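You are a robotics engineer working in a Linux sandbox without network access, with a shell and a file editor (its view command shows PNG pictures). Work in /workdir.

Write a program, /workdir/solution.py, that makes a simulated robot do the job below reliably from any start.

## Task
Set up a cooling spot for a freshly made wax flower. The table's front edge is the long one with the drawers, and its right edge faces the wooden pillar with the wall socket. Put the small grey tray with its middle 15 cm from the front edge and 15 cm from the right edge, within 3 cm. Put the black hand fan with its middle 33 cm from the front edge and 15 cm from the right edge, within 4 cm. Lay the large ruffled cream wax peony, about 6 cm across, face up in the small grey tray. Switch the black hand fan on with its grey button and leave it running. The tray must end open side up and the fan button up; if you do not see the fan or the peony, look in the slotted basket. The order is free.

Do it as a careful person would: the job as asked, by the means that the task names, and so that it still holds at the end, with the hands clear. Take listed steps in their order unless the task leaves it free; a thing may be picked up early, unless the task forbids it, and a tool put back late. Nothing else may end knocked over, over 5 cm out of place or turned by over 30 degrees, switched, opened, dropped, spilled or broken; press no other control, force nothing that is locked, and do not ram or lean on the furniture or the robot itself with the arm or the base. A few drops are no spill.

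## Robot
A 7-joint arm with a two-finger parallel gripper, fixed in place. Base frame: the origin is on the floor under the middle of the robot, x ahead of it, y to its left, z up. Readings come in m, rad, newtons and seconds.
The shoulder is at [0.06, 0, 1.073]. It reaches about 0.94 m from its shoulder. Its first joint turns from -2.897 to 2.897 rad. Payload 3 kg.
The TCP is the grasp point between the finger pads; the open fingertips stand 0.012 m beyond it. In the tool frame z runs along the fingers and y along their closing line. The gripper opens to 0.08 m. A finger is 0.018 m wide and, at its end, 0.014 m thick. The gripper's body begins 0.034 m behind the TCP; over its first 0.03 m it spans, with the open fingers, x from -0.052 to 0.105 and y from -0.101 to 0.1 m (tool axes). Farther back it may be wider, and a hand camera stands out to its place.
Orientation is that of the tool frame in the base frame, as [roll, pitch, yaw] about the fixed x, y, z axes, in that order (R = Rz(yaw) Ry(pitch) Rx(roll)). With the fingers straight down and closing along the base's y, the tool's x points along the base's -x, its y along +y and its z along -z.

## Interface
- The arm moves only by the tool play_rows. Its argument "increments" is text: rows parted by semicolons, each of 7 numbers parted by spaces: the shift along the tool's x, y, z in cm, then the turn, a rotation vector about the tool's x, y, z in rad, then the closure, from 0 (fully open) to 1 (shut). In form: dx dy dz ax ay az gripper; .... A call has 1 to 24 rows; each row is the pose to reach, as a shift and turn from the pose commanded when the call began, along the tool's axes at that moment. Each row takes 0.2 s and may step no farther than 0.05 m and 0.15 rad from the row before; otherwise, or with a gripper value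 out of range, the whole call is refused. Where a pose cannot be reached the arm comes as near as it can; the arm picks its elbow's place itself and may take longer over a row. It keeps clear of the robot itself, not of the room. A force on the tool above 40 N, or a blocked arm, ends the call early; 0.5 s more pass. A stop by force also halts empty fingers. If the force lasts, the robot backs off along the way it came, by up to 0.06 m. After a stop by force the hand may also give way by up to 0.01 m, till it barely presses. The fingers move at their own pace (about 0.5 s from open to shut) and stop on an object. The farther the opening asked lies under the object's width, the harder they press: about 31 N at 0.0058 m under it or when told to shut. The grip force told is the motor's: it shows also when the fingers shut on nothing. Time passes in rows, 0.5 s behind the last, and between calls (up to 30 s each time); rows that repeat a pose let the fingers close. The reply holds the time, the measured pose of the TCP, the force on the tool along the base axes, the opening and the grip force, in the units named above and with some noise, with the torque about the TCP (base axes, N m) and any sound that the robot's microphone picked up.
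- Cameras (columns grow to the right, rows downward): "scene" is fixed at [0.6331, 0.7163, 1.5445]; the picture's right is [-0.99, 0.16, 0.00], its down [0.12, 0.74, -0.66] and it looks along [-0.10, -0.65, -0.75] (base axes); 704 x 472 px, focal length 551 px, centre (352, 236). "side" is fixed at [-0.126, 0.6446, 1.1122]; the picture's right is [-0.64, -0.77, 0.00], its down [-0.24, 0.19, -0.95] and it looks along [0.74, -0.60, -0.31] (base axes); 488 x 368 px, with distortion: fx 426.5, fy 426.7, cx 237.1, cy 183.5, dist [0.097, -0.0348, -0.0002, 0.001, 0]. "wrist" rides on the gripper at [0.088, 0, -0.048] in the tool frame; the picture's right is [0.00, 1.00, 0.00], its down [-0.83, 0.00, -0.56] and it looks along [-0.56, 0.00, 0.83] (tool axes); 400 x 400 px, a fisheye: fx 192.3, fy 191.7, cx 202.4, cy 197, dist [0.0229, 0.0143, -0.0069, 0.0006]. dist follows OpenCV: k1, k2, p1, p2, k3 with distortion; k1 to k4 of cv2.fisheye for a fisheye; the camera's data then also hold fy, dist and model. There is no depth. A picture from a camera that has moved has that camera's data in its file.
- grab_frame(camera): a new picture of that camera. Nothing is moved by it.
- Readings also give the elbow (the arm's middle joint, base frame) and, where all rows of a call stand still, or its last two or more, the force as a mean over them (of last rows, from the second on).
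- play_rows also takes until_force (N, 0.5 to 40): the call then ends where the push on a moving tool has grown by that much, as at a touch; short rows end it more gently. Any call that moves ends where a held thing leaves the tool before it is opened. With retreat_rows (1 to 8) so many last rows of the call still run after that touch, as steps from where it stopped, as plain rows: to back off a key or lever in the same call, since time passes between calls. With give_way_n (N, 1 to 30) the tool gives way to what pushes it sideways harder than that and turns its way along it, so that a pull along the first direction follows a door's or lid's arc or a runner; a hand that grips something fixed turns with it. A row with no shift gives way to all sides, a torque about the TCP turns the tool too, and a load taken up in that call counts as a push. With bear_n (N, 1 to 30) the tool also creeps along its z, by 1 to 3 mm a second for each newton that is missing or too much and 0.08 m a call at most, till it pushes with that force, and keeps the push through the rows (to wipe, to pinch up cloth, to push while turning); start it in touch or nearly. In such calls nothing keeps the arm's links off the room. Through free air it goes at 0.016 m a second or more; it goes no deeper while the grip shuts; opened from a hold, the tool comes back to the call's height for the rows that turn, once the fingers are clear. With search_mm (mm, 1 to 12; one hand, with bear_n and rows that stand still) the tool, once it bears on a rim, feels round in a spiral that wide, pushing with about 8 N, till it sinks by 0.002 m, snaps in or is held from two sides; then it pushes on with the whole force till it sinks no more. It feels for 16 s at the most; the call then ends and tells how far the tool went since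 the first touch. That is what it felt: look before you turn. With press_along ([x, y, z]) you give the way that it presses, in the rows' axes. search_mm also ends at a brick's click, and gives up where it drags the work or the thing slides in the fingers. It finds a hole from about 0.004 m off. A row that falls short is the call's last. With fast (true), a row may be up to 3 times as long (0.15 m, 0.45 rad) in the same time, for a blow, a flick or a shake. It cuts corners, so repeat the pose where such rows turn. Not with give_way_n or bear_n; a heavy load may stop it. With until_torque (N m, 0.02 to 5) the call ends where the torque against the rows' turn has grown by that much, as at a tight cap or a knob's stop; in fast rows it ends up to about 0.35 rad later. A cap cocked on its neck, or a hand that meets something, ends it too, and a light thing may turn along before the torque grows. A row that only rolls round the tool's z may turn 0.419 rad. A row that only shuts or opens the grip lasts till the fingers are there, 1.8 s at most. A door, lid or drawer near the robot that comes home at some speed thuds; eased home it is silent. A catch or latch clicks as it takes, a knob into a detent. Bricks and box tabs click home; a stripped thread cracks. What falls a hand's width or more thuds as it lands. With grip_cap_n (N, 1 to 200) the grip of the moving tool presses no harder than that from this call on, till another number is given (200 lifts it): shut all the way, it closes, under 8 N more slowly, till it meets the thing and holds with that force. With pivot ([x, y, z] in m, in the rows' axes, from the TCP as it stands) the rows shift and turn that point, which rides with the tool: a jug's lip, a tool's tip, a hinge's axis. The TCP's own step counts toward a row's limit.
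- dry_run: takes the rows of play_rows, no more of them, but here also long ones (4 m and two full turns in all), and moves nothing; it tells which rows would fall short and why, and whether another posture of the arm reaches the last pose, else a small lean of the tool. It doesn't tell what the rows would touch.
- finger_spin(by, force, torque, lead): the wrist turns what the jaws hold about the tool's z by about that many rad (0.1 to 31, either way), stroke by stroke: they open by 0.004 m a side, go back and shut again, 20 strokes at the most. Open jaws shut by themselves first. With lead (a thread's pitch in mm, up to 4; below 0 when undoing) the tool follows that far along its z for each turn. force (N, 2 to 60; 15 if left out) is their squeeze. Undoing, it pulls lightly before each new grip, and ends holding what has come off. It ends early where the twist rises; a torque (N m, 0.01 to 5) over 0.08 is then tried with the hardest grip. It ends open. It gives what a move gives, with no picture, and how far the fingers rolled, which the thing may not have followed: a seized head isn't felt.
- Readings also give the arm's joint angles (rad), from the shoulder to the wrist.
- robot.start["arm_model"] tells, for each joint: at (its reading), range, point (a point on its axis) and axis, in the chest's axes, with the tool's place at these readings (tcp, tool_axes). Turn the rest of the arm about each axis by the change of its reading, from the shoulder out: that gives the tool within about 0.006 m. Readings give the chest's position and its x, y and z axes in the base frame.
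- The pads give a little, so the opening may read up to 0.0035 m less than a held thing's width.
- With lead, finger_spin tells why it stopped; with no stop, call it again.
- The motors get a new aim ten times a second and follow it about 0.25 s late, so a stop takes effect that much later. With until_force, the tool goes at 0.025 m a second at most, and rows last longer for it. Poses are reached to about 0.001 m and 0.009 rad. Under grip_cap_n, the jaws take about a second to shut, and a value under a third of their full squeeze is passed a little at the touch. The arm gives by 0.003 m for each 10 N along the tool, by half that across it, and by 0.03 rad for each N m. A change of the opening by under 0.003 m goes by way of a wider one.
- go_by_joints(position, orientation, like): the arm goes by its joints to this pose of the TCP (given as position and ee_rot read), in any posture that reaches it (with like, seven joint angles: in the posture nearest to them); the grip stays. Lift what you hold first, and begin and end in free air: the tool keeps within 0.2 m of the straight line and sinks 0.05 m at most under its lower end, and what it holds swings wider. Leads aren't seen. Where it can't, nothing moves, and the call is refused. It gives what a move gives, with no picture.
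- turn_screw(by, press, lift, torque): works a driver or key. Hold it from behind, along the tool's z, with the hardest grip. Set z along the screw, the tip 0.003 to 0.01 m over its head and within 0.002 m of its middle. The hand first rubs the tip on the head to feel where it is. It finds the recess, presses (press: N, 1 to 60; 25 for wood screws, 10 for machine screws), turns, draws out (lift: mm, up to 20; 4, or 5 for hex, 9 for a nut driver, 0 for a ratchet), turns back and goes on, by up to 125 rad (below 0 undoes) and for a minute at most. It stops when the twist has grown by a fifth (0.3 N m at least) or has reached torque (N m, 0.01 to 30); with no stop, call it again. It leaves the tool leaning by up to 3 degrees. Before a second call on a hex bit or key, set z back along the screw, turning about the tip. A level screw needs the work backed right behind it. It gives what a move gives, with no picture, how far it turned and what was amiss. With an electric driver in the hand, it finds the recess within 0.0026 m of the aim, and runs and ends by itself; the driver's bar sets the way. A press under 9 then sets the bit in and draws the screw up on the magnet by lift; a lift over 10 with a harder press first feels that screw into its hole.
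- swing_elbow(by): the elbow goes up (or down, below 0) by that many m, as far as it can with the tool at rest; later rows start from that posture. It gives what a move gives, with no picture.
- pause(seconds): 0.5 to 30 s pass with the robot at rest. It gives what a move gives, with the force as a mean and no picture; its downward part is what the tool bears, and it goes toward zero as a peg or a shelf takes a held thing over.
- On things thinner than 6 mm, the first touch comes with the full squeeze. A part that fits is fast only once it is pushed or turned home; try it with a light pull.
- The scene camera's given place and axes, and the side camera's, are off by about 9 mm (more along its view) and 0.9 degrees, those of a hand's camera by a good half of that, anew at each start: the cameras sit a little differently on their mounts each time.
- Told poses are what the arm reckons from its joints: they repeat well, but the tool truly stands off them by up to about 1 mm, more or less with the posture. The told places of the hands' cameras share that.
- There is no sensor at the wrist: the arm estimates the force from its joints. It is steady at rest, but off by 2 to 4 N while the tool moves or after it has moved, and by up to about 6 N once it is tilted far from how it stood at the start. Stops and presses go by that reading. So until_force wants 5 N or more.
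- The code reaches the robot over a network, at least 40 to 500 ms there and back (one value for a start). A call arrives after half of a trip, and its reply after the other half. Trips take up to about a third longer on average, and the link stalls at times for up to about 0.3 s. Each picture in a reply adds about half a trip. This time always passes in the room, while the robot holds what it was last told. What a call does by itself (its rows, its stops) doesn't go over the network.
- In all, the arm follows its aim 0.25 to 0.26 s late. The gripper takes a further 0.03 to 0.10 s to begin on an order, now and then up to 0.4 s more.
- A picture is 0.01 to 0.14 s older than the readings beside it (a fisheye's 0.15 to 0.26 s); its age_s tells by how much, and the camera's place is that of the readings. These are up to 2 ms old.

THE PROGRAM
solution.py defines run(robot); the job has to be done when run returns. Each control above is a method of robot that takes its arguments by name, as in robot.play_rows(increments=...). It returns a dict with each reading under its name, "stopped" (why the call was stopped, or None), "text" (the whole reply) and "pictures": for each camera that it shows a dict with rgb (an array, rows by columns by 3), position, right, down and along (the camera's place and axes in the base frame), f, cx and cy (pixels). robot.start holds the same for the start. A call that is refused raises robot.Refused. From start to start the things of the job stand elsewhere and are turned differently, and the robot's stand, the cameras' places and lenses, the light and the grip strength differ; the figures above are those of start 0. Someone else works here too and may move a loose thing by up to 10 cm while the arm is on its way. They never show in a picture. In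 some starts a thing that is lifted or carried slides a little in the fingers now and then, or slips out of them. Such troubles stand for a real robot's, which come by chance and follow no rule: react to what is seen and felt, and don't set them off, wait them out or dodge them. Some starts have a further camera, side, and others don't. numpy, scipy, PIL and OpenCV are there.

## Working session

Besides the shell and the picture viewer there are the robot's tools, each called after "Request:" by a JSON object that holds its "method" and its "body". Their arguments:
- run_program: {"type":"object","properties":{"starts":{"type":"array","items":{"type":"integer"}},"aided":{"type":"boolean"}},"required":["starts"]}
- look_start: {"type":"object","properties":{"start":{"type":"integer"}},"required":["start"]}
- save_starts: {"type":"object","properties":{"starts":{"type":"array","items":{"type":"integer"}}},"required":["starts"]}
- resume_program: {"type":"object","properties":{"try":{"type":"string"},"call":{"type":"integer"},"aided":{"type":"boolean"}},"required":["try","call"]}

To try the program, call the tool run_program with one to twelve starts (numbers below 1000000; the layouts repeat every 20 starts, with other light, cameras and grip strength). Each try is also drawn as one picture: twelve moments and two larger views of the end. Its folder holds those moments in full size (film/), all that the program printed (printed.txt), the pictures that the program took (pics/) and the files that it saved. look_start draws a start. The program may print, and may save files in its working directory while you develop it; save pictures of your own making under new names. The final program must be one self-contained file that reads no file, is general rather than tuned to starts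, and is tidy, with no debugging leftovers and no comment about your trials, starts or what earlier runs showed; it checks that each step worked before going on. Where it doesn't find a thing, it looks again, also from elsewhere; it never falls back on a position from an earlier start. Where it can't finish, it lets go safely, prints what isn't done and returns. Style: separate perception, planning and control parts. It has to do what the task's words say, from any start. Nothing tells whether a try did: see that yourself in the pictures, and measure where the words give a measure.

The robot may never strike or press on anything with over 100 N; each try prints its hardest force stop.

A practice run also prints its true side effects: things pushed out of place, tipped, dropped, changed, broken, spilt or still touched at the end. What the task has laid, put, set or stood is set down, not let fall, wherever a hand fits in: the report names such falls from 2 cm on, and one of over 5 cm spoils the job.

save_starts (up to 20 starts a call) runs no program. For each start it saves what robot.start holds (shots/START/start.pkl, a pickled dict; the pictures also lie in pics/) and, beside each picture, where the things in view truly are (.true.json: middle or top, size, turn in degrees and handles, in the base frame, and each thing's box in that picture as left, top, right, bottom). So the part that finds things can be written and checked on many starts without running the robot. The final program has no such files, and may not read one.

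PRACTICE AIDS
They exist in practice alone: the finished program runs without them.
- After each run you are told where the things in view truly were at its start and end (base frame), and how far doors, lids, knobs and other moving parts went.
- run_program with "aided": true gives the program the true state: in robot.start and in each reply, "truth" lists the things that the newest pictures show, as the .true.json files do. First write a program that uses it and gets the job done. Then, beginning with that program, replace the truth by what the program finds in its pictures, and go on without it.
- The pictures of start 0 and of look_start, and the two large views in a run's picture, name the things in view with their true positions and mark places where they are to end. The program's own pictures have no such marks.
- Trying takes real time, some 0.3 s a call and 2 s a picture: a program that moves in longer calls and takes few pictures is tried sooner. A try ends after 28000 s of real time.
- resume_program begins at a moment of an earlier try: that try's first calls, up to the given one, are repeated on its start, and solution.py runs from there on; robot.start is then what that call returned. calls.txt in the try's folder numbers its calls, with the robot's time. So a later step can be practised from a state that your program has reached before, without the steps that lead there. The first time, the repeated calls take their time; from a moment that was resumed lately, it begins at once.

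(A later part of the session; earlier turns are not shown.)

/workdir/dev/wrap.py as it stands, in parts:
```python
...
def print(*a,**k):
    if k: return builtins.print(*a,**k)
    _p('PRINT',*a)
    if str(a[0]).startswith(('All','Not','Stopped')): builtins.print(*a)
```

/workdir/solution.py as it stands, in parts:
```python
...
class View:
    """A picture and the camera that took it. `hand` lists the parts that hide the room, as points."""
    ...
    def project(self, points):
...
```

Request:
{"method": "run_program", "body": {"starts": [3002,3003,3009,3011,3012,3013,3014,3015,3016,3017,3018,3019]}}

```text
start 3002: the program ran to its end; ended at 350 s after 247 calls; force stops 0; side effects: none; picture: runs/027_start3002/film.png
truly, at the start (base frame, m): small weighing tray middle [0.491, 0.48, 0.766], turned -109.0 degrees; white desk top top [0.49, 0.35, 0.76], turned -90.0 degrees; black hand fan middle [0.801, 0.342, 0.831], turned -103.0 degrees; large wax peony middle [0.799, 0.229, 0.826], turned -70.0 degrees; small weighing tray top [0.491, 0.48, 0.763], turned -109.0 degrees; black hand fan button middle [0.802, 0.348, 0.829], slid to -0.0 (shut 0.0, open 0.002); tare button middle [0.45, 0.554, 0.783], slid to -0.0 (shut 0.0, open 0.002); scale power button middle [0.556, 0.555, 0.784], slid to -0.0 (shut 0.0, open 0.002); digital scale middle [0.5, 0.653, 0.78], turned 0.0 degrees; seven-petal silicone mould middle [0.634, 0.498, 0.771], turned -75.0 degrees; lockable drawer middle [0.444, 0.534, 0.64], slid to 0.0 (shut 0.0, open 0.33)
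truly, at the end (base frame, m): small weighing tray middle [0.433, 0.308, 0.766], turned -110.0 degrees; white desk top top [0.49, 0.35, 0.76], turned -90.0 degrees; black hand fan middle [0.612, 0.31, 0.783], turned -101.0 degrees; large wax peony middle [0.433, 0.311, 0.778], turned -3.0 degrees; small weighing tray top [0.433, 0.308, 0.763], turned -110.0 degrees; black hand fan button middle [0.613, 0.316, 0.781], slid to -0.0 (shut 0.0, open 0.002); black hand fan rotor middle [0.622, 0.36, 0.796], turned to 1706997.1 degrees (shut 0.0, open 360.0); small five-petal silicone mould middle [0.76, 0.242, 0.798], turned -90.0 degrees; blue hand fan button middle [0.762, 0.338, 0.808], slid to -0.0 (shut 0.0, open 0.002); stick box middle [0.76, 0.273, 0.775], turned -90.0 degrees; blue hand fan middle [0.761, 0.346, 0.792], turned -87.0 degrees; blue hand fan rotor middle [0.759, 0.385, 0.803], turned to -0.0 degrees (shut 0.0, open 360.0); slotted basket middle [0.781, 0.312, 0.795], turned -90.0 degrees; wick tab box middle [0.813, 0.235, 0.788], turned -90.0 degrees; seven-petal silicone mould middle [0.634, 0.498, 0.771], turned -75.0 degrees; wick box middle [0.812, 0.343, 0.786], turned -90.0 degrees
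truly, parts that move: black hand fan button slides from 0 (shut) to 2 (open) mm: -0 at the start, -0 to 1 on the way, -0 at the end; tare button slides from 0 (shut) to 2 (open) mm: -0 at the start, -0 to -0 on the way, -0 at the end; scale power button slides from 0 (shut) to 2 (open) mm: -0 at the start, -0 to -0 on the way, -0 at the end; lockable drawer slides from 0 (shut) to 330 (open) mm: 0 at the start, 0 to 0 on the way, 0 at the end; blue hand fan button slides from 0 (shut) to 2 (open) mm: -0 at the start, -0 to -0 on the way, -0 at the end; blue hand fan rotor turns from 0 (shut) to 360 (open) degrees: 0 at the start, 0 to 0 on the way, -0 at the end; black hand fan rotor turns from 0 (shut) to 360 (open) degrees: 0 at the start, 0 to 1.707e+06 on the way, 1.707e+06 at the end
All done.

start 3003: the program ran to its end; ended at 423 s after 246 calls; force stops 0; side effects: none; picture: runs/027_start3003/film.png
truly, at the start (base frame, m): small weighing tray middle [0.482, 0.407, 0.766], turned -109.0 degrees; white desk top top [0.49, 0.3, 0.76], turned -90.0 degrees; black hand fan middle [0.801, 0.292, 0.831], turned -103.0 degrees; large wax peony middle [0.799, 0.179, 0.826], turned -70.0 degrees; small weighing tray top [0.482, 0.407, 0.763], turned -109.0 degrees; black hand fan button middle [0.802, 0.298, 0.829], slid to -0.0 (shut 0.0, open 0.002); tare button middle [0.45, 0.504, 0.783], slid to -0.0 (shut 0.0, open 0.002); scale power button middle [0.556, 0.505, 0.784], slid to -0.0 (shut 0.0, open 0.002); seven-petal silicone mould middle [0.634, 0.448, 0.771], turned -75.0 degrees; blue hand fan button middle [0.762, 0.287, 0.808], slid to -0.0 (shut 0.0, open 0.002); blue hand fan rotor middle [0.759, 0.335, 0.803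], turned to 0.0 degrees (shut 0.0, open 360.0); small five-petal silicone mould middle [0.76, 0.192, 0.798], turned -90.0 degrees; blue hand fan middle [0.761, 0.296, 0.792], turned -87.0 degrees; stick box middle [0.76, 0.223, 0.775], turned -90.0 degrees; black hand fan rotor middle [0.812, 0.341, 0.844], turned to 0.0 degrees (shut 0.0, open 360.0); slotted basket middle [0.781, 0.262, 0.795], turned -90.0 degrees
truly, at the end (base frame, m): small weighing tray middle [0.432, 0.257, 0.766], turned -109.0 degrees; white desk top top [0.49, 0.3, 0.76], turned -90.0 degrees; black hand fan middle [0.613, 0.261, 0.783], turned -100.0 degrees; large wax peony middle [0.432, 0.259, 0.778], turned -3.0 degrees; small weighing tray top [0.432, 0.257, 0.763], turned -109.0 degrees; black hand fan button middle [0.614, 0.267, 0.781], slid to -0.0 (shut 0.0, open 0.002); black hand fan rotor middle [0.621, 0.311, 0.796], turned to 2269893.5 degrees (shut 0.0, open 360.0); small five-petal silicone mould middle [0.76, 0.192, 0.798], turned -90.0 degrees; blue hand fan button middle [0.762, 0.288, 0.808], slid to -0.0 (shut 0.0, open 0.002); stick box middle [0.76, 0.223, 0.775], turned -90.0 degrees; blue hand fan middle [0.761, 0.296, 0.792], turned -87.0 degrees; blue hand fan rotor middle [0.759, 0.335, 0.803], turned to 0.0 degrees (shut 0.0, open 360.0); slotted basket middle [0.781, 0.262, 0.795], turned -90.0 degrees; wick tab box middle [0.813, 0.186, 0.788], turned -90.0 degrees; seven-petal silicone mould middle [0.634, 0.448, 0.771], turned -75.0 degrees; wick box middle [0.812, 0.293, 0.786], turned -90.0 degrees
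truly, parts that move: black hand fan button slides from 0 (shut) to 2 (open) mm: -0 at the start, -0 to 1 on the way, -0 at the end; tare button slides from 0 (shut) to 2 (open) mm: -0 at the start, -0 to -0 on the way, -0 at the end; scale power button slides from 0 (shut) to 2 (open) mm: -0 at the start, -0 to -0 on the way, -0 at the end; blue hand fan button slides from 0 (shut) to 2 (open) mm: -0 at the start, -0 to -0 on the way, -0 at the end; blue hand fan rotor turns from 0 (shut) to 360 (open) degrees: 0 at the start, 0 to 0 on the way, 0 at the end; black hand fan rotor turns from 0 (shut) to 360 (open) degrees: 0 at the start, 0 to 2.26989e+06 on the way, 2.26989e+06 at the end; drawer lock turns from 0 (shut) to 90 (open) degrees: -0 at the start, -0 to -0 on the way, -0 at the end; lockable drawer slides from 0 (shut) to 330 (open) mm: 0 at the start, 0 to 0 on the way, 0 at the end
All done.

start 3009: the program ran to its end; ended at 407 s after 251 calls; force stops 0; side effects: none; picture: runs/027_start3009/film.png
truly, at the start (base frame, m): small weighing tray middle [0.498, 0.375, 0.766], turned -109.0 degrees; white desk top top [0.49, 0.25, 0.76], turned -90.0 degrees; black hand fan middle [0.801, 0.242, 0.831], turned -103.0 degrees; large wax peony middle [0.799, 0.129, 0.826], turned -70.0 degrees; small weighing tray top [0.498, 0.375, 0.763], turned -109.0 degrees; black hand fan button middle [0.802, 0.247, 0.829], slid to -0.0 (shut 0.0, open 0.002); tare button middle [0.45, 0.454, 0.783], slid to -0.0 (shut 0.0, open 0.002); drawer lock middle [0.296, 0.43, 0.712], turned to -0.0 degrees (shut 0.0, open 90.0); scale power button middle [0.556, 0.455, 0.784], slid to -0.0 (shut 0.0, open 0.002); digital scale middle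 [0.5, 0.552, 0.78], turned 0.0 degrees; seven-petal silicone mould middle [0.634, 0.398, 0.771], turned -75.0 degrees; lockable drawer middle [0.444, 0.433, 0.64], slid to 0.0 (shut 0.0, open 0.33)
truly, at the end (base frame, m): small weighing tray middle [0.431, 0.205, 0.766], turned -109.0 degrees; white desk top top [0.49, 0.25, 0.76], turned -90.0 degrees; black hand fan middle [0.611, 0.208, 0.783], turned -120.0 degrees; large wax peony middle [0.43, 0.205, 0.778], turned -2.0 degrees; small weighing tray top [0.431, 0.205, 0.763], turned -109.0 degrees; black hand fan button middle [0.614, 0.213, 0.781], slid to -0.0 (shut 0.0, open 0.002); black hand fan rotor middle [0.636, 0.252, 0.796], turned to 2118904.4 degrees (shut 0.0, open 360.0); small five-petal silicone mould middle [0.76, 0.142, 0.798], turned -90.0 degrees; blue hand fan button middle [0.762, 0.237, 0.808], slid to -0.0 (shut 0.0, open 0.002); stick box middle [0.76, 0.173, 0.775], turned -90.0 degrees; blue hand fan middle [0.761, 0.246, 0.792], turned -87.0 degrees; blue hand fan rotor middle [0.759, 0.285, 0.803], turned to 0.0 degrees (shut 0.0, open 360.0); slotted basket middle [0.781, 0.212, 0.795], turned -90.0 degrees; wick tab box middle [0.812, 0.13, 0.788], turned -90.0 degrees; seven-petal silicone mould middle [0.634, 0.398, 0.771], turned -75.0 degrees; wick box middle [0.812, 0.239, 0.786], turned -90.0 degrees
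truly, parts that move: black hand fan button slides from 0 (shut) to 2 (open) mm: -0 at the start, -0 to 1 on the way, -0 at the end; tare button slides from 0 (shut) to 2 (open) mm: -0 at the start, -0 to -0 on the way, -0 at the end; drawer lock turns from 0 (shut) to 90 (open) degrees: -0 at the start, -0 to -0 on the way, -0 at the end; scale power button slides from 0 (shut) to 2 (open) mm: -0 at the start, -0 to -0 on the way, -0 at the end; lockable drawer slides from 0 (shut) to 330 (open) mm: 0 at the start, 0 to 0 on the way, 0 at the end; blue hand fan button slides from 0 (shut) to 2 (open) mm: -0 at the start, -0 to -0 on the way, -0 at the end; blue hand fan rotor turns from 0 (shut) to 360 (open) degrees: 0 at the start, 0 to 0 on the way, 0 at the end; black hand fan rotor turns from 0 (shut) to 360 (open) degrees: 0 at the start, 0 to 2.1189e+06 on the way, 2.1189e+06 at the end
All done.

start 3011: the program ran to its end; ended at 427 s after 247 calls; force stops 0; side effects: none; picture: runs/027_start3011/film.png
truly, at the start (base frame, m): small weighing tray middle [0.488, 0.384, 0.766], turned -109.0 degrees; white desk top top [0.49, 0.3, 0.76], turned -90.0 degrees; black hand fan middle [0.801, 0.292, 0.831], turned -103.0 degrees; large wax peony middle [0.799, 0.179, 0.826], turned -70.0 degrees; small weighing tray top [0.488, 0.384, 0.763], turned -109.0 degrees; small five-petal silicone mould middle [0.76, 0.192, 0.798], turned -90.0 degrees
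truly, at the end (base frame, m): small weighing tray middle [0.437, 0.257, 0.766], turned -110.0 degrees; white desk top top [0.49, 0.3, 0.76], turned -90.0 degrees; black hand fan middle [0.615, 0.259, 0.783], turned -100.0 degrees; large wax peony middle [0.435, 0.255, 0.778], turned -12.0 degrees; small weighing tray top [0.437, 0.257, 0.763], turned -110.0 degrees; black hand fan rotor middle [0.623, 0.309, 0.796], turned to 2265414.2 degrees (shut 0.0, open 360.0); small five-petal silicone mould middle [0.76, 0.192, 0.798], turned -90.0 degrees; stick box middle [0.76, 0.223, 0.775], turned -90.0 degrees; blue hand fan middle [0.761, 0.296, 0.792], turned -87.0 degrees; blue hand fan rotor middle [0.759, 0.335, 0.803], turned to 0.0 degrees (shut 0.0, open 360.0); slotted basket middle [0.781, 0.262, 0.795], turned -90.0 degrees; wick tab box middle [0.811, 0.182, 0.788], turned -91.0 degrees; seven-petal silicone mould middle [0.634, 0.448, 0.771], turned -75.0 degrees; wick box middle [0.812, 0.29, 0.786], turned -90.0 degrees; scale power button middle [0.556, 0.505, 0.784], slid to -0.0 (shut 0.0, open 0.002); tare button middle [0.45, 0.504, 0.783], slid to -0.0 (shut 0.0, open 0.002)
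truly, parts that move: tare button slides from 0 (shut) to 2 (open) mm: -0 at the start, -0 to -0 on the way, -0 at the end; scale power button slides from 0 (shut) to 2 (open) mm: -0 at the start, -0 to -0 on the way, -0 at the end; blue hand fan rotor turns from 0 (shut) to 360 (open) degrees: 0 at the start, 0 to 0 on the way, 0 at the end; black hand fan rotor turns from 0 (shut) to 360 (open) degrees: 0 at the start, 0 to 2.26541e+06 on the way, 2.26541e+06 at the end; blue hand fan button slides from 0 (shut) to 2 (open) mm: -0 at the start, -0 to -0 on the way, -0 at the end; black hand fan button slides from 0 (shut) to 2 (open) mm: -0 at the start, -0 to 1.1 on the way, -0 at the end; lockable drawer slides from 0 (shut) to 330 (open) mm: 0 at the start, 0 to 0 on the way, 0 at the end
All done.

start 3012: the program ran to its end; ended at 362 s after 246 calls; force stops 0; side effects: none; picture: runs/027_start3012/film.png
truly, at the start (base frame, m): small weighing tray middle [0.506, 0.339, 0.766], turned -109.0 degrees; white desk top top [0.49, 0.25, 0.76], turned -90.0 degrees; black hand fan middle [0.801, 0.242, 0.831], turned -103.0 degrees; large wax peony middle [0.799, 0.129, 0.826], turned -70.0 degrees; small weighing tray top [0.506, 0.339, 0.763], turned -109.0 degrees; black hand fan button middle [0.802, 0.247, 0.829], slid to -0.0 (shut 0.0, open 0.002); tare button middle [0.45, 0.454, 0.783], slid to -0.0 (shut 0.0, open 0.002); scale power button middle [0.556, 0.455, 0.784], slid to -0.0 (shut 0.0, open 0.002); seven-petal silicone mould middle [0.634, 0.398, 0.771], turned -75.0 degrees; blue hand fan button middle [0.762, 0.237, 0.808], slid to -0.0 (shut 0.0, open 0.002); blue hand fan rotor middle [0.759, 0.285,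 0.803], turned to 0.0 degrees (shut 0.0, open 360.0); blue hand fan middle [0.761, 0.246, 0.792], turned -87.0 degrees; small five-petal silicone mould middle [0.76, 0.142, 0.798], turned -90.0 degrees; stick box middle [0.76, 0.173, 0.775], turned -90.0 degrees; black hand fan rotor middle [0.812, 0.291, 0.844], turned to 0.0 degrees (shut 0.0, open 360.0)
truly, at the end (base frame, m): small weighing tray middle [0.433, 0.21, 0.766], turned -110.0 degrees; white desk top top [0.49, 0.25, 0.76], turned -90.0 degrees; black hand fan middle [0.613, 0.211, 0.783], turned -113.0 degrees; large wax peony middle [0.432, 0.211, 0.778], turned -13.0 degrees; small weighing tray top [0.433, 0.21, 0.763], turned -110.0 degrees; black hand fan rotor middle [0.632, 0.257, 0.796], turned to 1815059.8 degrees (shut 0.0, open 360.0); small five-petal silicone mould middle [0.76, 0.142, 0.798], turned -90.0 degrees; blue hand fan button middle [0.762, 0.237, 0.808], slid to -0.0 (shut 0.0, open 0.002); stick box middle [0.76, 0.173, 0.775], turned -90.0 degrees; blue hand fan middle [0.761, 0.246, 0.792], turned -87.0 degrees; blue hand fan rotor middle [0.759, 0.285, 0.803], turned to 0.0 degrees (shut 0.0, open 360.0); slotted basket middle [0.781, 0.212, 0.795], turned -90.0 degrees; wick tab box middle [0.811, 0.135, 0.788], turned -91.0 degrees; seven-petal silicone mould middle [0.634, 0.398, 0.771], turned -75.0 degrees; wick box middle [0.812, 0.242, 0.786], turned -91.0 degrees; scale power button middle [0.556, 0.455, 0.784], slid to -0.0 (shut 0.0, open 0.002)
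truly, parts that move: black hand fan button slides from 0 (shut) to 2 (open) mm: -0 at the start, -0 to 1.1 on the way, -0 at the end; tare button slides from 0 (shut) to 2 (open) mm: -0 at the start, -0 to -0 on the way, -0 at the end; scale power button slides from 0 (shut) to 2 (open) mm: -0 at the start, -0 to -0 on the way, -0 at the end; blue hand fan button slides from 0 (shut) to 2 (open) mm: -0 at the start, -0 to -0 on the way, -0 at the end; blue hand fan rotor turns from 0 (shut) to 360 (open) degrees: 0 at the start, 0 to 0 on the way, 0 at the end; black hand fan rotor turns from 0 (shut) to 360 (open) degrees: 0 at the start, 0 to 1.81506e+06 on the way, 1.81506e+06 at the end; lockable drawer slides from 0 (shut) to 330 (open) mm: 0 at the start, 0 to 0 on the way, 0 at the end
All done.

start 3013: the program ran to its end; ended at 428 s after 269 calls; force stops 0; side effects: none; picture: runs/027_start3013/film.png
truly, at the start (base frame, m): small weighing tray middle [0.561, 0.425, 0.766], turned -109.0 degrees; white desk top top [0.54, 0.3, 0.76], turned -90.0 degrees; black hand fan middle [0.851, 0.292, 0.831], turned -103.0 degrees; large wax peony middle [0.849, 0.179, 0.826], turned -70.0 degrees; small weighing tray top [0.561, 0.425, 0.763], turned -109.0 degrees; small five-petal silicone mould middle [0.81, 0.192, 0.798], turned -90.0 degrees
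truly, at the end (base frame, m): small weighing tray middle [0.484, 0.258, 0.766], turned -109.0 degrees; white desk top top [0.54, 0.3, 0.76], turned -90.0 degrees; black hand fan middle [0.671, 0.255, 0.783], turned -127.0 degrees; large wax peony middle [0.484, 0.259, 0.778], turned -2.0 degrees; small weighing tray top [0.484, 0.258, 0.763], turned -109.0 degrees; black hand fan rotor middle [0.701, 0.295, 0.796], turned to 2046116.0 degrees (shut 0.0, open 360.0); small five-petal silicone mould middle [0.81, 0.192, 0.798], turned -90.0 degrees; blue hand fan button middle [0.812, 0.287, 0.808], slid to -0.0 (shut 0.0, open 0.002); stick box middle [0.81, 0.223, 0.775], turned -90.0 degrees; blue hand fan middle [0.811, 0.296, 0.792], turned -87.0 degrees; blue hand fan rotor middle [0.809, 0.335, 0.803], turned to 0.0 degrees (shut 0.0, open 360.0); slotted basket middle [0.831, 0.262, 0.795], turned -90.0 degrees; wick tab box middle [0.862, 0.181, 0.788], turned -90.0 degrees; seven-petal silicone mould middle [0.684, 0.448, 0.771], turned -75.0 degrees; wick box middle [0.862, 0.289, 0.786], turned -90.0 degrees; scale power button middle [0.606, 0.505, 0.784], slid to -0.0 (shut 0.0, open 0.002)
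truly, parts that move: tare button slides from 0 (shut) to 2 (open) mm: -0 at the start, -0 to -0 on the way, -0 at the end; scale power button slides from 0 (shut) to 2 (open) mm: -0 at the start, -0 to -0 on the way, -0 at the end; drawer lock turns from 0 (shut) to 90 (open) degrees: -0 at the start, -0 to -0 on the way, -0 at the end; black hand fan button slides from 0 (shut) to 2 (open) mm: -0 at the start, -0 to 1.4 on the way, -0 at the end; blue hand fan rotor turns from 0 (shut) to 360 (open) degrees: 0 at the start, 0 to 0 on the way, 0 at the end; blue hand fan button slides from 0 (shut) to 2 (open) mm: -0 at the start, -0 to -0 on the way, -0 at the end; black hand fan rotor turns from 0 (shut) to 360 (open) degrees: 0 at the start, 0 to 2.04612e+06 on the way, 2.04612e+06 at the end; lockable drawer slides from 0 (shut) to 330 (open) mm: 0 at the start, 0 to 0 on the way, 0 at the end
place_tray: the tray is no longer seen where it was
All done.

start 3014: the program ran to its end; ended at 343 s after 244 calls; force stops 0; side effects: none; picture: runs/027_start3014/film.png
truly, at the start (base frame, m): small weighing tray middle [0.532, 0.408, 0.766], turned -109.0 degrees; white desk top top [0.54, 0.3, 0.76], turned -90.0 degrees; black hand fan middle [0.851, 0.292, 0.831], turned -103.0 degrees; large wax peony middle [0.849, 0.179, 0.826], turned -70.0 degrees; small weighing tray top [0.532, 0.408, 0.763], turned -109.0 degrees; small five-petal silicone mould middle [0.81, 0.192, 0.798], turned -90.0 degrees
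truly, at the end (base frame, m): small weighing tray middle [0.48, 0.26, 0.766], turned -110.0 degrees; white desk top top [0.54, 0.3, 0.76], turned -90.0 degrees; black hand fan middle [0.661, 0.26, 0.783], turned -130.0 degrees; large wax peony middle [0.48, 0.26, 0.778], turned -9.0 degrees; small weighing tray top [0.48, 0.26, 0.763], turned -110.0 degrees; black hand fan button middle [0.665, 0.264, 0.781], slid to -0.0 (shut 0.0, open 0.002); black hand fan rotor middle [0.693, 0.298, 0.796], turned to 1737792.2 degrees (shut 0.0, open 360.0); small five-petal silicone mould middle [0.809, 0.192, 0.798], turned -90.0 degrees; blue hand fan button middle [0.811, 0.287, 0.808], slid to -0.0 (shut 0.0, open 0.002); stick box middle [0.809, 0.223, 0.775], turned -90.0 degrees; blue hand fan middle [0.811, 0.296, 0.792], turned -87.0 degrees; blue hand fan rotor middle [0.809, 0.335, 0.803], turned to 0.0 degrees (shut 0.0, open 360.0); slotted basket middle [0.831, 0.262, 0.795], turned -90.0 degrees; wick tab box middle [0.861, 0.184, 0.788], turned -91.0 degrees; seven-petal silicone mould middle [0.684, 0.448, 0.771], turned -75.0 degrees; wick box middle [0.862, 0.292, 0.786], turned -90.0 degrees
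truly, parts that move: tare button slides from 0 (shut) to 2 (open) mm: -0 at the start, -0 to -0 on the way, -0 at the end; scale power button slides from 0 (shut) to 2 (open) mm: -0 at the start, -0 to -0 on the way, -0 at the end; blue hand fan rotor turns from 0 (shut) to 360 (open) degrees: 0 at the start, 0 to 0 on the way, 0 at the end; drawer lock turns from 0 (shut) to 90 (open) degrees: -0 at the start, -0 to -0 on the way, -0 at the end; black hand fan button slides from 0 (shut) to 2 (open) mm: -0 at the start, -0 to 1.1 on the way, -0 at the end; blue hand fan button slides from 0 (shut) to 2 (open) mm: -0 at the start, -0 to -0 on the way, -0 at the end; black hand fan rotor turns from 0 (shut) to 360 (open) degrees: 0 at the start, 0 to 1.73779e+06 on the way, 1.73779e+06 at the end; lockable drawer slides from 0 (shut) to 330 (open) mm: 0 at the start, 0 to 0 on the way, 0 at the end
All done.

start 3015: the program ran to its end; ended at 363 s after 247 calls; force stops 0; side effects: none; picture: runs/027_start3015/film.png
truly, at the start (base frame, m): small weighing tray middle [0.486, 0.346, 0.766], turned -109.0 degrees; white desk top top [0.49, 0.25, 0.76], turned -90.0 degrees; black hand fan middle [0.801, 0.242, 0.831], turned -103.0 degrees; large wax peony middle [0.799, 0.129, 0.826], turned -70.0 degrees; small weighing tray top [0.486, 0.346, 0.763], turned -109.0 degrees; black hand fan button middle [0.802, 0.247, 0.829], slid to -0.0 (shut 0.0, open 0.002); tare button middle [0.45, 0.454, 0.783], slid to -0.0 (shut 0.0, open 0.002)
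truly, at the end (base frame, m): small weighing tray middle [0.43, 0.206, 0.766], turned -110.0 degrees; white desk top top [0.49, 0.25, 0.76], turned -90.0 degrees; black hand fan middle [0.606, 0.21, 0.783], turned -115.0 degrees; large wax peony middle [0.43, 0.201, 0.778], turned 0.0 degrees; small weighing tray top [0.43, 0.206, 0.763], turned -110.0 degrees; black hand fan button middle [0.608, 0.216, 0.781], slid to -0.0 (shut 0.0, open 0.002); small five-petal silicone mould middle [0.76, 0.142, 0.798], turned -90.0 degrees; blue hand fan button middle [0.762, 0.237, 0.808], slid to -0.0 (shut 0.0, open 0.002); stick box middle [0.76, 0.173, 0.775], turned -90.0 degrees; blue hand fan middle [0.761, 0.246, 0.792], turned -87.0 degrees; blue hand fan rotor middle [0.759, 0.285, 0.803], turned to 0.0 degrees (shut 0.0, open 360.0); slotted basket middle [0.781, 0.212, 0.795], turned -90.0 degrees; wick tab box middle [0.812, 0.133, 0.788], turned -91.0 degrees; seven-petal silicone mould middle [0.634, 0.398, 0.771], turned -75.0 degrees; wick box middle [0.812, 0.241, 0.786], turned -90.0 degrees; scale power button middle [0.556, 0.455, 0.784], slid to -0.0 (shut 0.0, open 0.002)
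truly, parts that move: black hand fan button slides from 0 (shut) to 2 (open) mm: -0 at the start, -0 to 1.1 on the way, -0 at the end; tare button slides from 0 (shut) to 2 (open) mm: -0 at the start, -0 to -0 on the way, -0 at the end; scale power button slides from 0 (shut) to 2 (open) mm: -0 at the start, -0 to -0 on the way, -0 at the end; blue hand fan button slides from 0 (shut) to 2 (open) mm: -0 at the start, -0 to -0 on the way, -0 at the end; blue hand fan rotor turns from 0 (shut) to 360 (open) degrees: 0 at the start, 0 to 0 on the way, 0 at the end; drawer lock turns from 0 (shut) to 90 (open) degrees: -0 at the start, -0 to -0 on the way, -0 at the end; black hand fan rotor turns from 0 (shut) to 360 (open) degrees: 0 at the start, 0 to 1.80311e+06 on the way, 1.80311e+06 at the end; lockable drawer slides from 0 (shut) to 330 (open) mm: 0 at the start, 0 to 0 on the way, 0 at the end
All done.

start 3016: the program ran to its end; ended at 415 s after 246 calls; force stops 0; side effects: none; picture: runs/027_start3016/film.png
truly, at the start (base frame, m): small weighing tray middle [0.485, 0.349, 0.766], turned -109.0 degrees; white desk top top [0.49, 0.25, 0.76], turned -90.0 degrees; black hand fan middle [0.801, 0.242, 0.831], turned -103.0 degrees; large wax peony middle [0.799, 0.129, 0.826], turned -70.0 degrees; small weighing tray top [0.485, 0.349, 0.763], turned -109.0 degrees; black hand fan button middle [0.802, 0.247, 0.829], slid to -0.0 (shut 0.0, open 0.002); tare button middle [0.45, 0.454, 0.783], slid to -0.0 (shut 0.0, open 0.002); digital scale middle [0.5, 0.552, 0.78], turned 0.0 degrees
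truly, at the end (base frame, m): small weighing tray middle [0.432, 0.207, 0.766], turned -110.0 degrees; white desk top top [0.49, 0.25, 0.76], turned -90.0 degrees; black hand fan middle [0.613, 0.209, 0.783], turned -110.0 degrees; large wax peony middle [0.431, 0.21, 0.778], turned -11.0 degrees; small weighing tray top [0.432, 0.207, 0.763], turned -110.0 degrees; black hand fan button middle [0.615, 0.214, 0.781], slid to -0.0 (shut 0.0, open 0.002); black hand fan rotor middle [0.63, 0.256, 0.796], turned to 2169109.7 degrees (shut 0.0, open 360.0); small five-petal silicone mould middle [0.76, 0.142, 0.798], turned -90.0 degrees; blue hand fan button middle [0.762, 0.238, 0.808], slid to -0.0 (shut 0.0, open 0.002); stick box middle [0.76, 0.173, 0.775], turned -90.0 degrees; blue hand fan middle [0.761, 0.246, 0.792], turned -87.0 degrees; blue hand fan rotor middle [0.759, 0.285, 0.803], turned to -0.0 degrees (shut 0.0, open 360.0); slotted basket middle [0.781, 0.212, 0.795], turned -90.0 degrees; wick tab box middle [0.81, 0.135, 0.788], turned -91.0 degrees; seven-petal silicone mould middle [0.634, 0.398, 0.771], turned -75.0 degrees; wick box middle [0.812, 0.243, 0.786], turned -91.0 degrees
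truly, parts that move: black hand fan button slides from 0 (shut) to 2 (open) mm: -0 at the start, -0 to 1 on the way, -0 at the end; tare button slides from 0 (shut) to 2 (open) mm: -0 at the start, -0 to -0 on the way, -0 at the end; scale power button slides from 0 (shut) to 2 (open) mm: -0 at the start, -0 to -0 on the way, -0 at the end; blue hand fan button slides from 0 (shut) to 2 (open) mm: -0 at the start, -0 to -0 on the way, -0 at the end; blue hand fan rotor turns from 0 (shut) to 360 (open) degrees: 0 at the start, 0 to 0 on the way, -0 at the end; black hand fan rotor turns from 0 (shut) to 360 (open) degrees: 0 at the start, 0 to 2.16911e+06 on the way, 2.16911e+06 at the end; lockable drawer slides from 0 (shut) to 330 (open) mm: 0 at the start, 0 to 0 on the way, 0 at the end
All done.

start 3017: the program ran to its end; ended at 389 s after 280 calls; force stops 0; side effects: none; picture: runs/027_start3017/film.png
truly, at the start (base frame, m): small weighing tray middle [0.483, 0.354, 0.766], turned -109.0 degrees; white desk top top [0.49, 0.25, 0.76], turned -90.0 degrees; black hand fan middle [0.801, 0.242, 0.831], turned -103.0 degrees; large wax peony middle [0.799, 0.129, 0.826], turned -70.0 degrees; small weighing tray top [0.483, 0.354, 0.763], turned -109.0 degrees; black hand fan button middle [0.802, 0.247, 0.829], slid to -0.0 (shut 0.0, open 0.002); small five-petal silicone mould middle [0.76, 0.142, 0.798], turned -90.0 degrees
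truly, at the end (base frame, m): small weighing tray middle [0.43, 0.207, 0.766], turned -110.0 degrees; white desk top top [0.49, 0.25, 0.76], turned -90.0 degrees; black hand fan middle [0.607, 0.21, 0.783], turned -114.0 degrees; large wax peony middle [0.432, 0.205, 0.778], turned 1.0 degrees; small weighing tray top [0.43, 0.207, 0.763], turned -110.0 degrees; black hand fan button middle [0.609, 0.216, 0.781], slid to -0.0 (shut 0.0, open 0.002); black hand fan rotor middle [0.627, 0.256, 0.796], turned to 1681054.6 degrees (shut 0.0, open 360.0); small five-petal silicone mould middle [0.76, 0.142, 0.798], turned -90.0 degrees; blue hand fan button middle [0.762, 0.237, 0.808], slid to -0.0 (shut 0.0, open 0.002); stick box middle [0.76, 0.173, 0.775], turned -90.0 degrees; blue hand fan middle [0.761, 0.246, 0.792], turned -87.0 degrees; blue hand fan rotor middle [0.759, 0.285, 0.803], turned to 0.0 degrees (shut 0.0, open 360.0); slotted basket middle [0.781, 0.212, 0.795], turned -90.0 degrees; wick tab box middle [0.812, 0.132, 0.788], turned -90.0 degrees; seven-petal silicone mould middle [0.634, 0.398, 0.771], turned -75.0 degrees; wick box middle [0.812, 0.239, 0.786], turned -90.0 degrees
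truly, parts that move: black hand fan button slides from 0 (shut) to 2 (open) mm: -0 at the start, -0 to 1.1 on the way, -0 at the end; tare button slides from 0 (shut) to 2 (open) mm: -0 at the start, -0 to -0 on the way, -0 at the end; scale power button slides from 0 (shut) to 2 (open) mm: -0 at the start, -0 to -0 on the way, -0 at the end; blue hand fan button slides from 0 (shut) to 2 (open) mm: -0 at the start, -0 to -0 on the way, -0 at the end; blue hand fan rotor turns from 0 (shut) to 360 (open) degrees: 0 at the start, 0 to 0 on the way, 0 at the end; drawer lock turns from 0 (shut) to 90 (open) degrees: -0 at the start, -0 to -0 on the way, -0 at the end; black hand fan rotor turns from 0 (shut) to 360 (open) degrees: 0 at the start, 0 to 1.68105e+06 on the way, 1.68105e+06 at the end; lockable drawer slides from 0 (shut) to 330 (open) mm: 0 at the start, 0 to 0 on the way, 0 at the end
place_tray: stopped in row 10: the held thing left the tool; the commanded pose is now the measured one
All done.

start 3018: the program ran to its end; ended at 367 s after 246 calls; force stops 0; side effects: none; picture: runs/027_start3018/film.png
truly, at the start (base frame, m): small weighing tray middle [0.51, 0.371, 0.766], turned -109.0 degrees; white desk top top [0.49, 0.25, 0.76], turned -90.0 degrees; black hand fan middle [0.801, 0.242, 0.831], turned -103.0 degrees; large wax peony middle [0.799, 0.129, 0.826], turned -70.0 degrees; small weighing tray top [0.51, 0.371, 0.763], turned -109.0 degrees; tare button middle [0.45, 0.454, 0.783], slid to -0.0 (shut 0.0, open 0.002)
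truly, at the end (base frame, m): small weighing tray middle [0.432, 0.203, 0.766], turned -109.0 degrees; white desk top top [0.49, 0.25, 0.76], turned -90.0 degrees; black hand fan middle [0.61, 0.208, 0.783], turned -113.0 degrees; large wax peony middle [0.431, 0.201, 0.778], turned -9.0 degrees; small weighing tray top [0.432, 0.203, 0.763], turned -109.0 degrees; black hand fan rotor middle [0.63, 0.254, 0.796], turned to 1846414.7 degrees (shut 0.0, open 360.0); small five-petal silicone mould middle [0.759, 0.142, 0.798], turned -90.0 degrees; blue hand fan button middle [0.761, 0.237, 0.808], slid to -0.0 (shut 0.0, open 0.002); stick box middle [0.759, 0.173, 0.775], turned -90.0 degrees; blue hand fan middle [0.761, 0.246, 0.792], turned -87.0 degrees; blue hand fan rotor middle [0.759, 0.285, 0.803], turned to 0.0 degrees (shut 0.0, open 360.0); slotted basket middle [0.781, 0.212, 0.795], turned -90.0 degrees; wick tab box middle [0.811, 0.134, 0.788], turned -91.0 degrees; seven-petal silicone mould middle [0.634, 0.398, 0.771], turned -75.0 degrees; wick box middle [0.812, 0.242, 0.786], turned -91.0 degrees; scale power button middle [0.556, 0.455, 0.784], slid to -0.0 (shut 0.0, open 0.002)
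truly, parts that move: tare button slides from 0 (shut) to 2 (open) mm: -0 at the start, -0 to -0 on the way, -0 at the end; scale power button slides from 0 (shut) to 2 (open) mm: -0 at the start, -0 to -0 on the way, -0 at the end; blue hand fan button slides from 0 (shut) to 2 (open) mm: -0 at the start, -0 to -0 on the way, -0 at the end; blue hand fan rotor turns from 0 (shut) to 360 (open) degrees: 0 at the start, 0 to 0 on the way, 0 at the end; black hand fan rotor turns from 0 (shut) to 360 (open) degrees: 0 at the start, 0 to 1.84641e+06 on the way, 1.84641e+06 at the end; drawer lock turns from 0 (shut) to 90 (open) degrees: -0 at the start, -0 to -0 on the way, -0 at the end; black hand fan button slides from 0 (shut) to 2 (open) mm: -0 at the start, -0 to 1 on the way, -0 at the end; lockable drawer slides from 0 (shut) to 330 (open) mm: 0 at the start, 0 to 0 on the way, 0 at the end
All done.

start 3019: the program ran to its end; ended at 446 s after 275 calls; force stops 0; side effects: none; picture: runs/027_start3019/film.png
truly, at the start (base frame, m): small weighing tray middle [0.489, 0.346, 0.766], turned -109.0 degrees; white desk top top [0.49, 0.25, 0.76], turned -90.0 degrees; black hand fan middle [0.801, 0.242, 0.831], turned -103.0 degrees; large wax peony middle [0.799, 0.129, 0.826], turned -70.0 degrees; small weighing tray top [0.489, 0.346, 0.763], turned -109.0 degrees; black hand fan button middle [0.802, 0.248, 0.829], slid to -0.0 (shut 0.0, open 0.002); tare button middle [0.45, 0.454, 0.783], slid to -0.0 (shut 0.0, open 0.002); digital scale middle [0.5, 0.553, 0.78], turned 0.0 degrees; scale power button middle [0.556, 0.455, 0.784], slid to -0.0 (shut 0.0, open 0.002)
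truly, at the end (base frame, m): small weighing tray middle [0.431, 0.207, 0.766], turned -110.0 degrees; white desk top top [0.49, 0.25, 0.76], turned -90.0 degrees; black hand fan middle [0.61, 0.208, 0.783], turned -110.0 degrees; large wax peony middle [0.431, 0.208, 0.778], turned -11.0 degrees; small weighing tray top [0.431, 0.207, 0.763], turned -110.0 degrees; black hand fan button middle [0.612, 0.214, 0.781], slid to -0.0 (shut 0.0, open 0.002); black hand fan rotor middle [0.628, 0.255, 0.796], turned to 2039210.5 degrees (shut 0.0, open 360.0); small five-petal silicone mould middle [0.76, 0.142, 0.798], turned -90.0 degrees; blue hand fan button middle [0.762, 0.237, 0.808], slid to -0.0 (shut 0.0, open 0.002); stick box middle [0.76, 0.173, 0.775], turned -90.0 degrees; blue hand fan middle [0.761, 0.246, 0.792], turned -87.0 degrees; blue hand fan rotor middle [0.759, 0.285, 0.803], turned to 0.0 degrees (shut 0.0, open 360.0); slotted basket middle [0.781, 0.212, 0.795], turned -90.0 degrees; wick tab box middle [0.812, 0.132, 0.788], turned -91.0 degrees; seven-petal silicone mould middle [0.634, 0.398, 0.771], turned -75.0 degrees; wick box middle [0.812, 0.24, 0.786], turned -90.0 degrees
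truly, parts that move: black hand fan button slides from 0 (shut) to 2 (open) mm: -0 at the start, -0 to 1.1 on the way, -0 at the end; tare button slides from 0 (shut) to 2 (open) mm: -0 at the start, -0 to -0 on the way, -0 at the end; scale power button slides from 0 (shut) to 2 (open) mm: -0 at the start, -0 to -0 on the way, -0 at the end; blue hand fan button slides from 0 (shut) to 2 (open) mm: -0 at the start, -0 to -0 on the way, -0 at the end; blue hand fan rotor turns from 0 (shut) to 360 (open) degrees: 0 at the start, 0 to 0 on the way, 0 at the end; black hand fan rotor turns from 0 (shut) to 360 (open) degrees: 0 at the start, 0 to 2.03921e+06 on the way, 2.03921e+06 at the end
place_tray: the fingers missed the tray
All done.
```

View /workdir/runs/027_start3017/film.png

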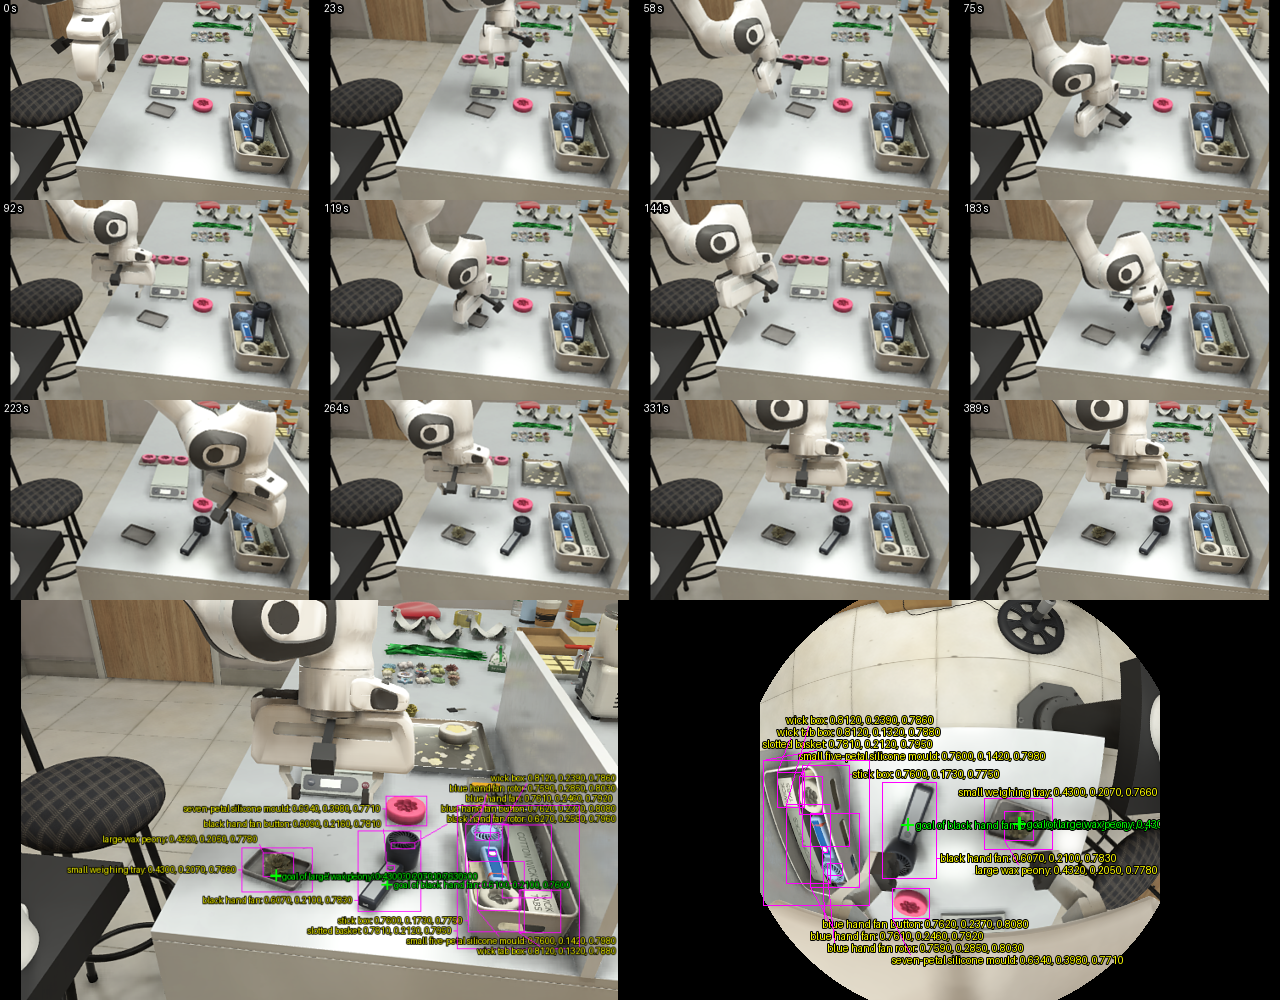

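```bash
cd /workdir && cmp solution.py runs/027_start3017/solution.py && echo same; python3 - <<'E'
import glob,json,sys,numpy as np,cv2
sys.path.insert(0,'/workdir')
import solution as S
end={3002:((.49,.35),(.433,.308),(.612,.31)),3003:((.49,.3),(.432,.257),(.613,.261)),3009:((.49,.25),(.431,.205),(.611,.208)),3011:((.49,.3),(.437,.257),(.615,.259)),3012:((.49,.25),(.433,.21),(.613,.211)),3013:((.54,.3),(.484,.258),(.671,.255)),3014:((.54,.3),(.48,.26),(.661,.26)),3015:((.49,.25),(.43,.206),(.606,.21)),3016:((.49,.25),(.432,.207),(.613,.209)),3017:((.49,.25),(.43,.207),(.607,.21)),3018:((.49,.25),(.432,.203),(.61,.208)),3019:((.49,.25),(.431,.207),(.61,.208))}
tiles=[]
for s,(top,t,f) in end.items():
    print(s,'tray %.1f mm fan %.1f mm'%(1000*np.hypot(t[0]-top[0]+.06,t[1]-top[1]+.04),1000*np.hypot(f[0]-top[0]-.12,f[1]-top[1]+.04)))
    pics=sorted(glob.glob(f'runs/027_start{s}/pics/*wrist.png'))[-15:]
    best=None
    for p in pics:
        d=json.load(open(p[:-4]+'.json')); dist=np.linalg.norm(np.subtract(d['position'],[*t,.78]))
        if best is None or dist<best[0]: best=(dist,p,d)
    d=best[2]; im=cv2.imread(best[1]); d['rgb']=im[...,::-1]
    u=S.View(d).project(np.array([*t,.775]))
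    tile=cv2.resize(cv2.getRectSubPix(im,(130,130),tuple(map(float,u))),(240,240),interpolation=cv2.INTER_CUBIC)
    cv2.putText(tile,str(s),(4,18),0,0.6,(0,0,255),2); tiles.append(tile)
cv2.imwrite('/tmp/ends.png',np.vstack([np.hstack(tiles[i:i+4]) for i in (0,4,8)]))
E
```

```text
same
3002 tray 3.6 mm fan 2.0 mm
3003 tray 3.6 mm fan 3.2 mm
3009 tray 5.1 mm fan 2.2 mm
3011 tray 7.6 mm fan 5.1 mm
3012 tray 3.0 mm fan 3.2 mm
3013 tray 4.5 mm fan 12.1 mm
3014 tray 0.0 mm fan 1.0 mm
3015 tray 4.0 mm fan 4.0 mm
3016 tray 3.6 mm fan 3.2 mm
3017 tray 3.0 mm fan 3.0 mm
3018 tray 7.3 mm fan 2.0 mm
3019 tray 3.2 mm fan 2.0 mm
```

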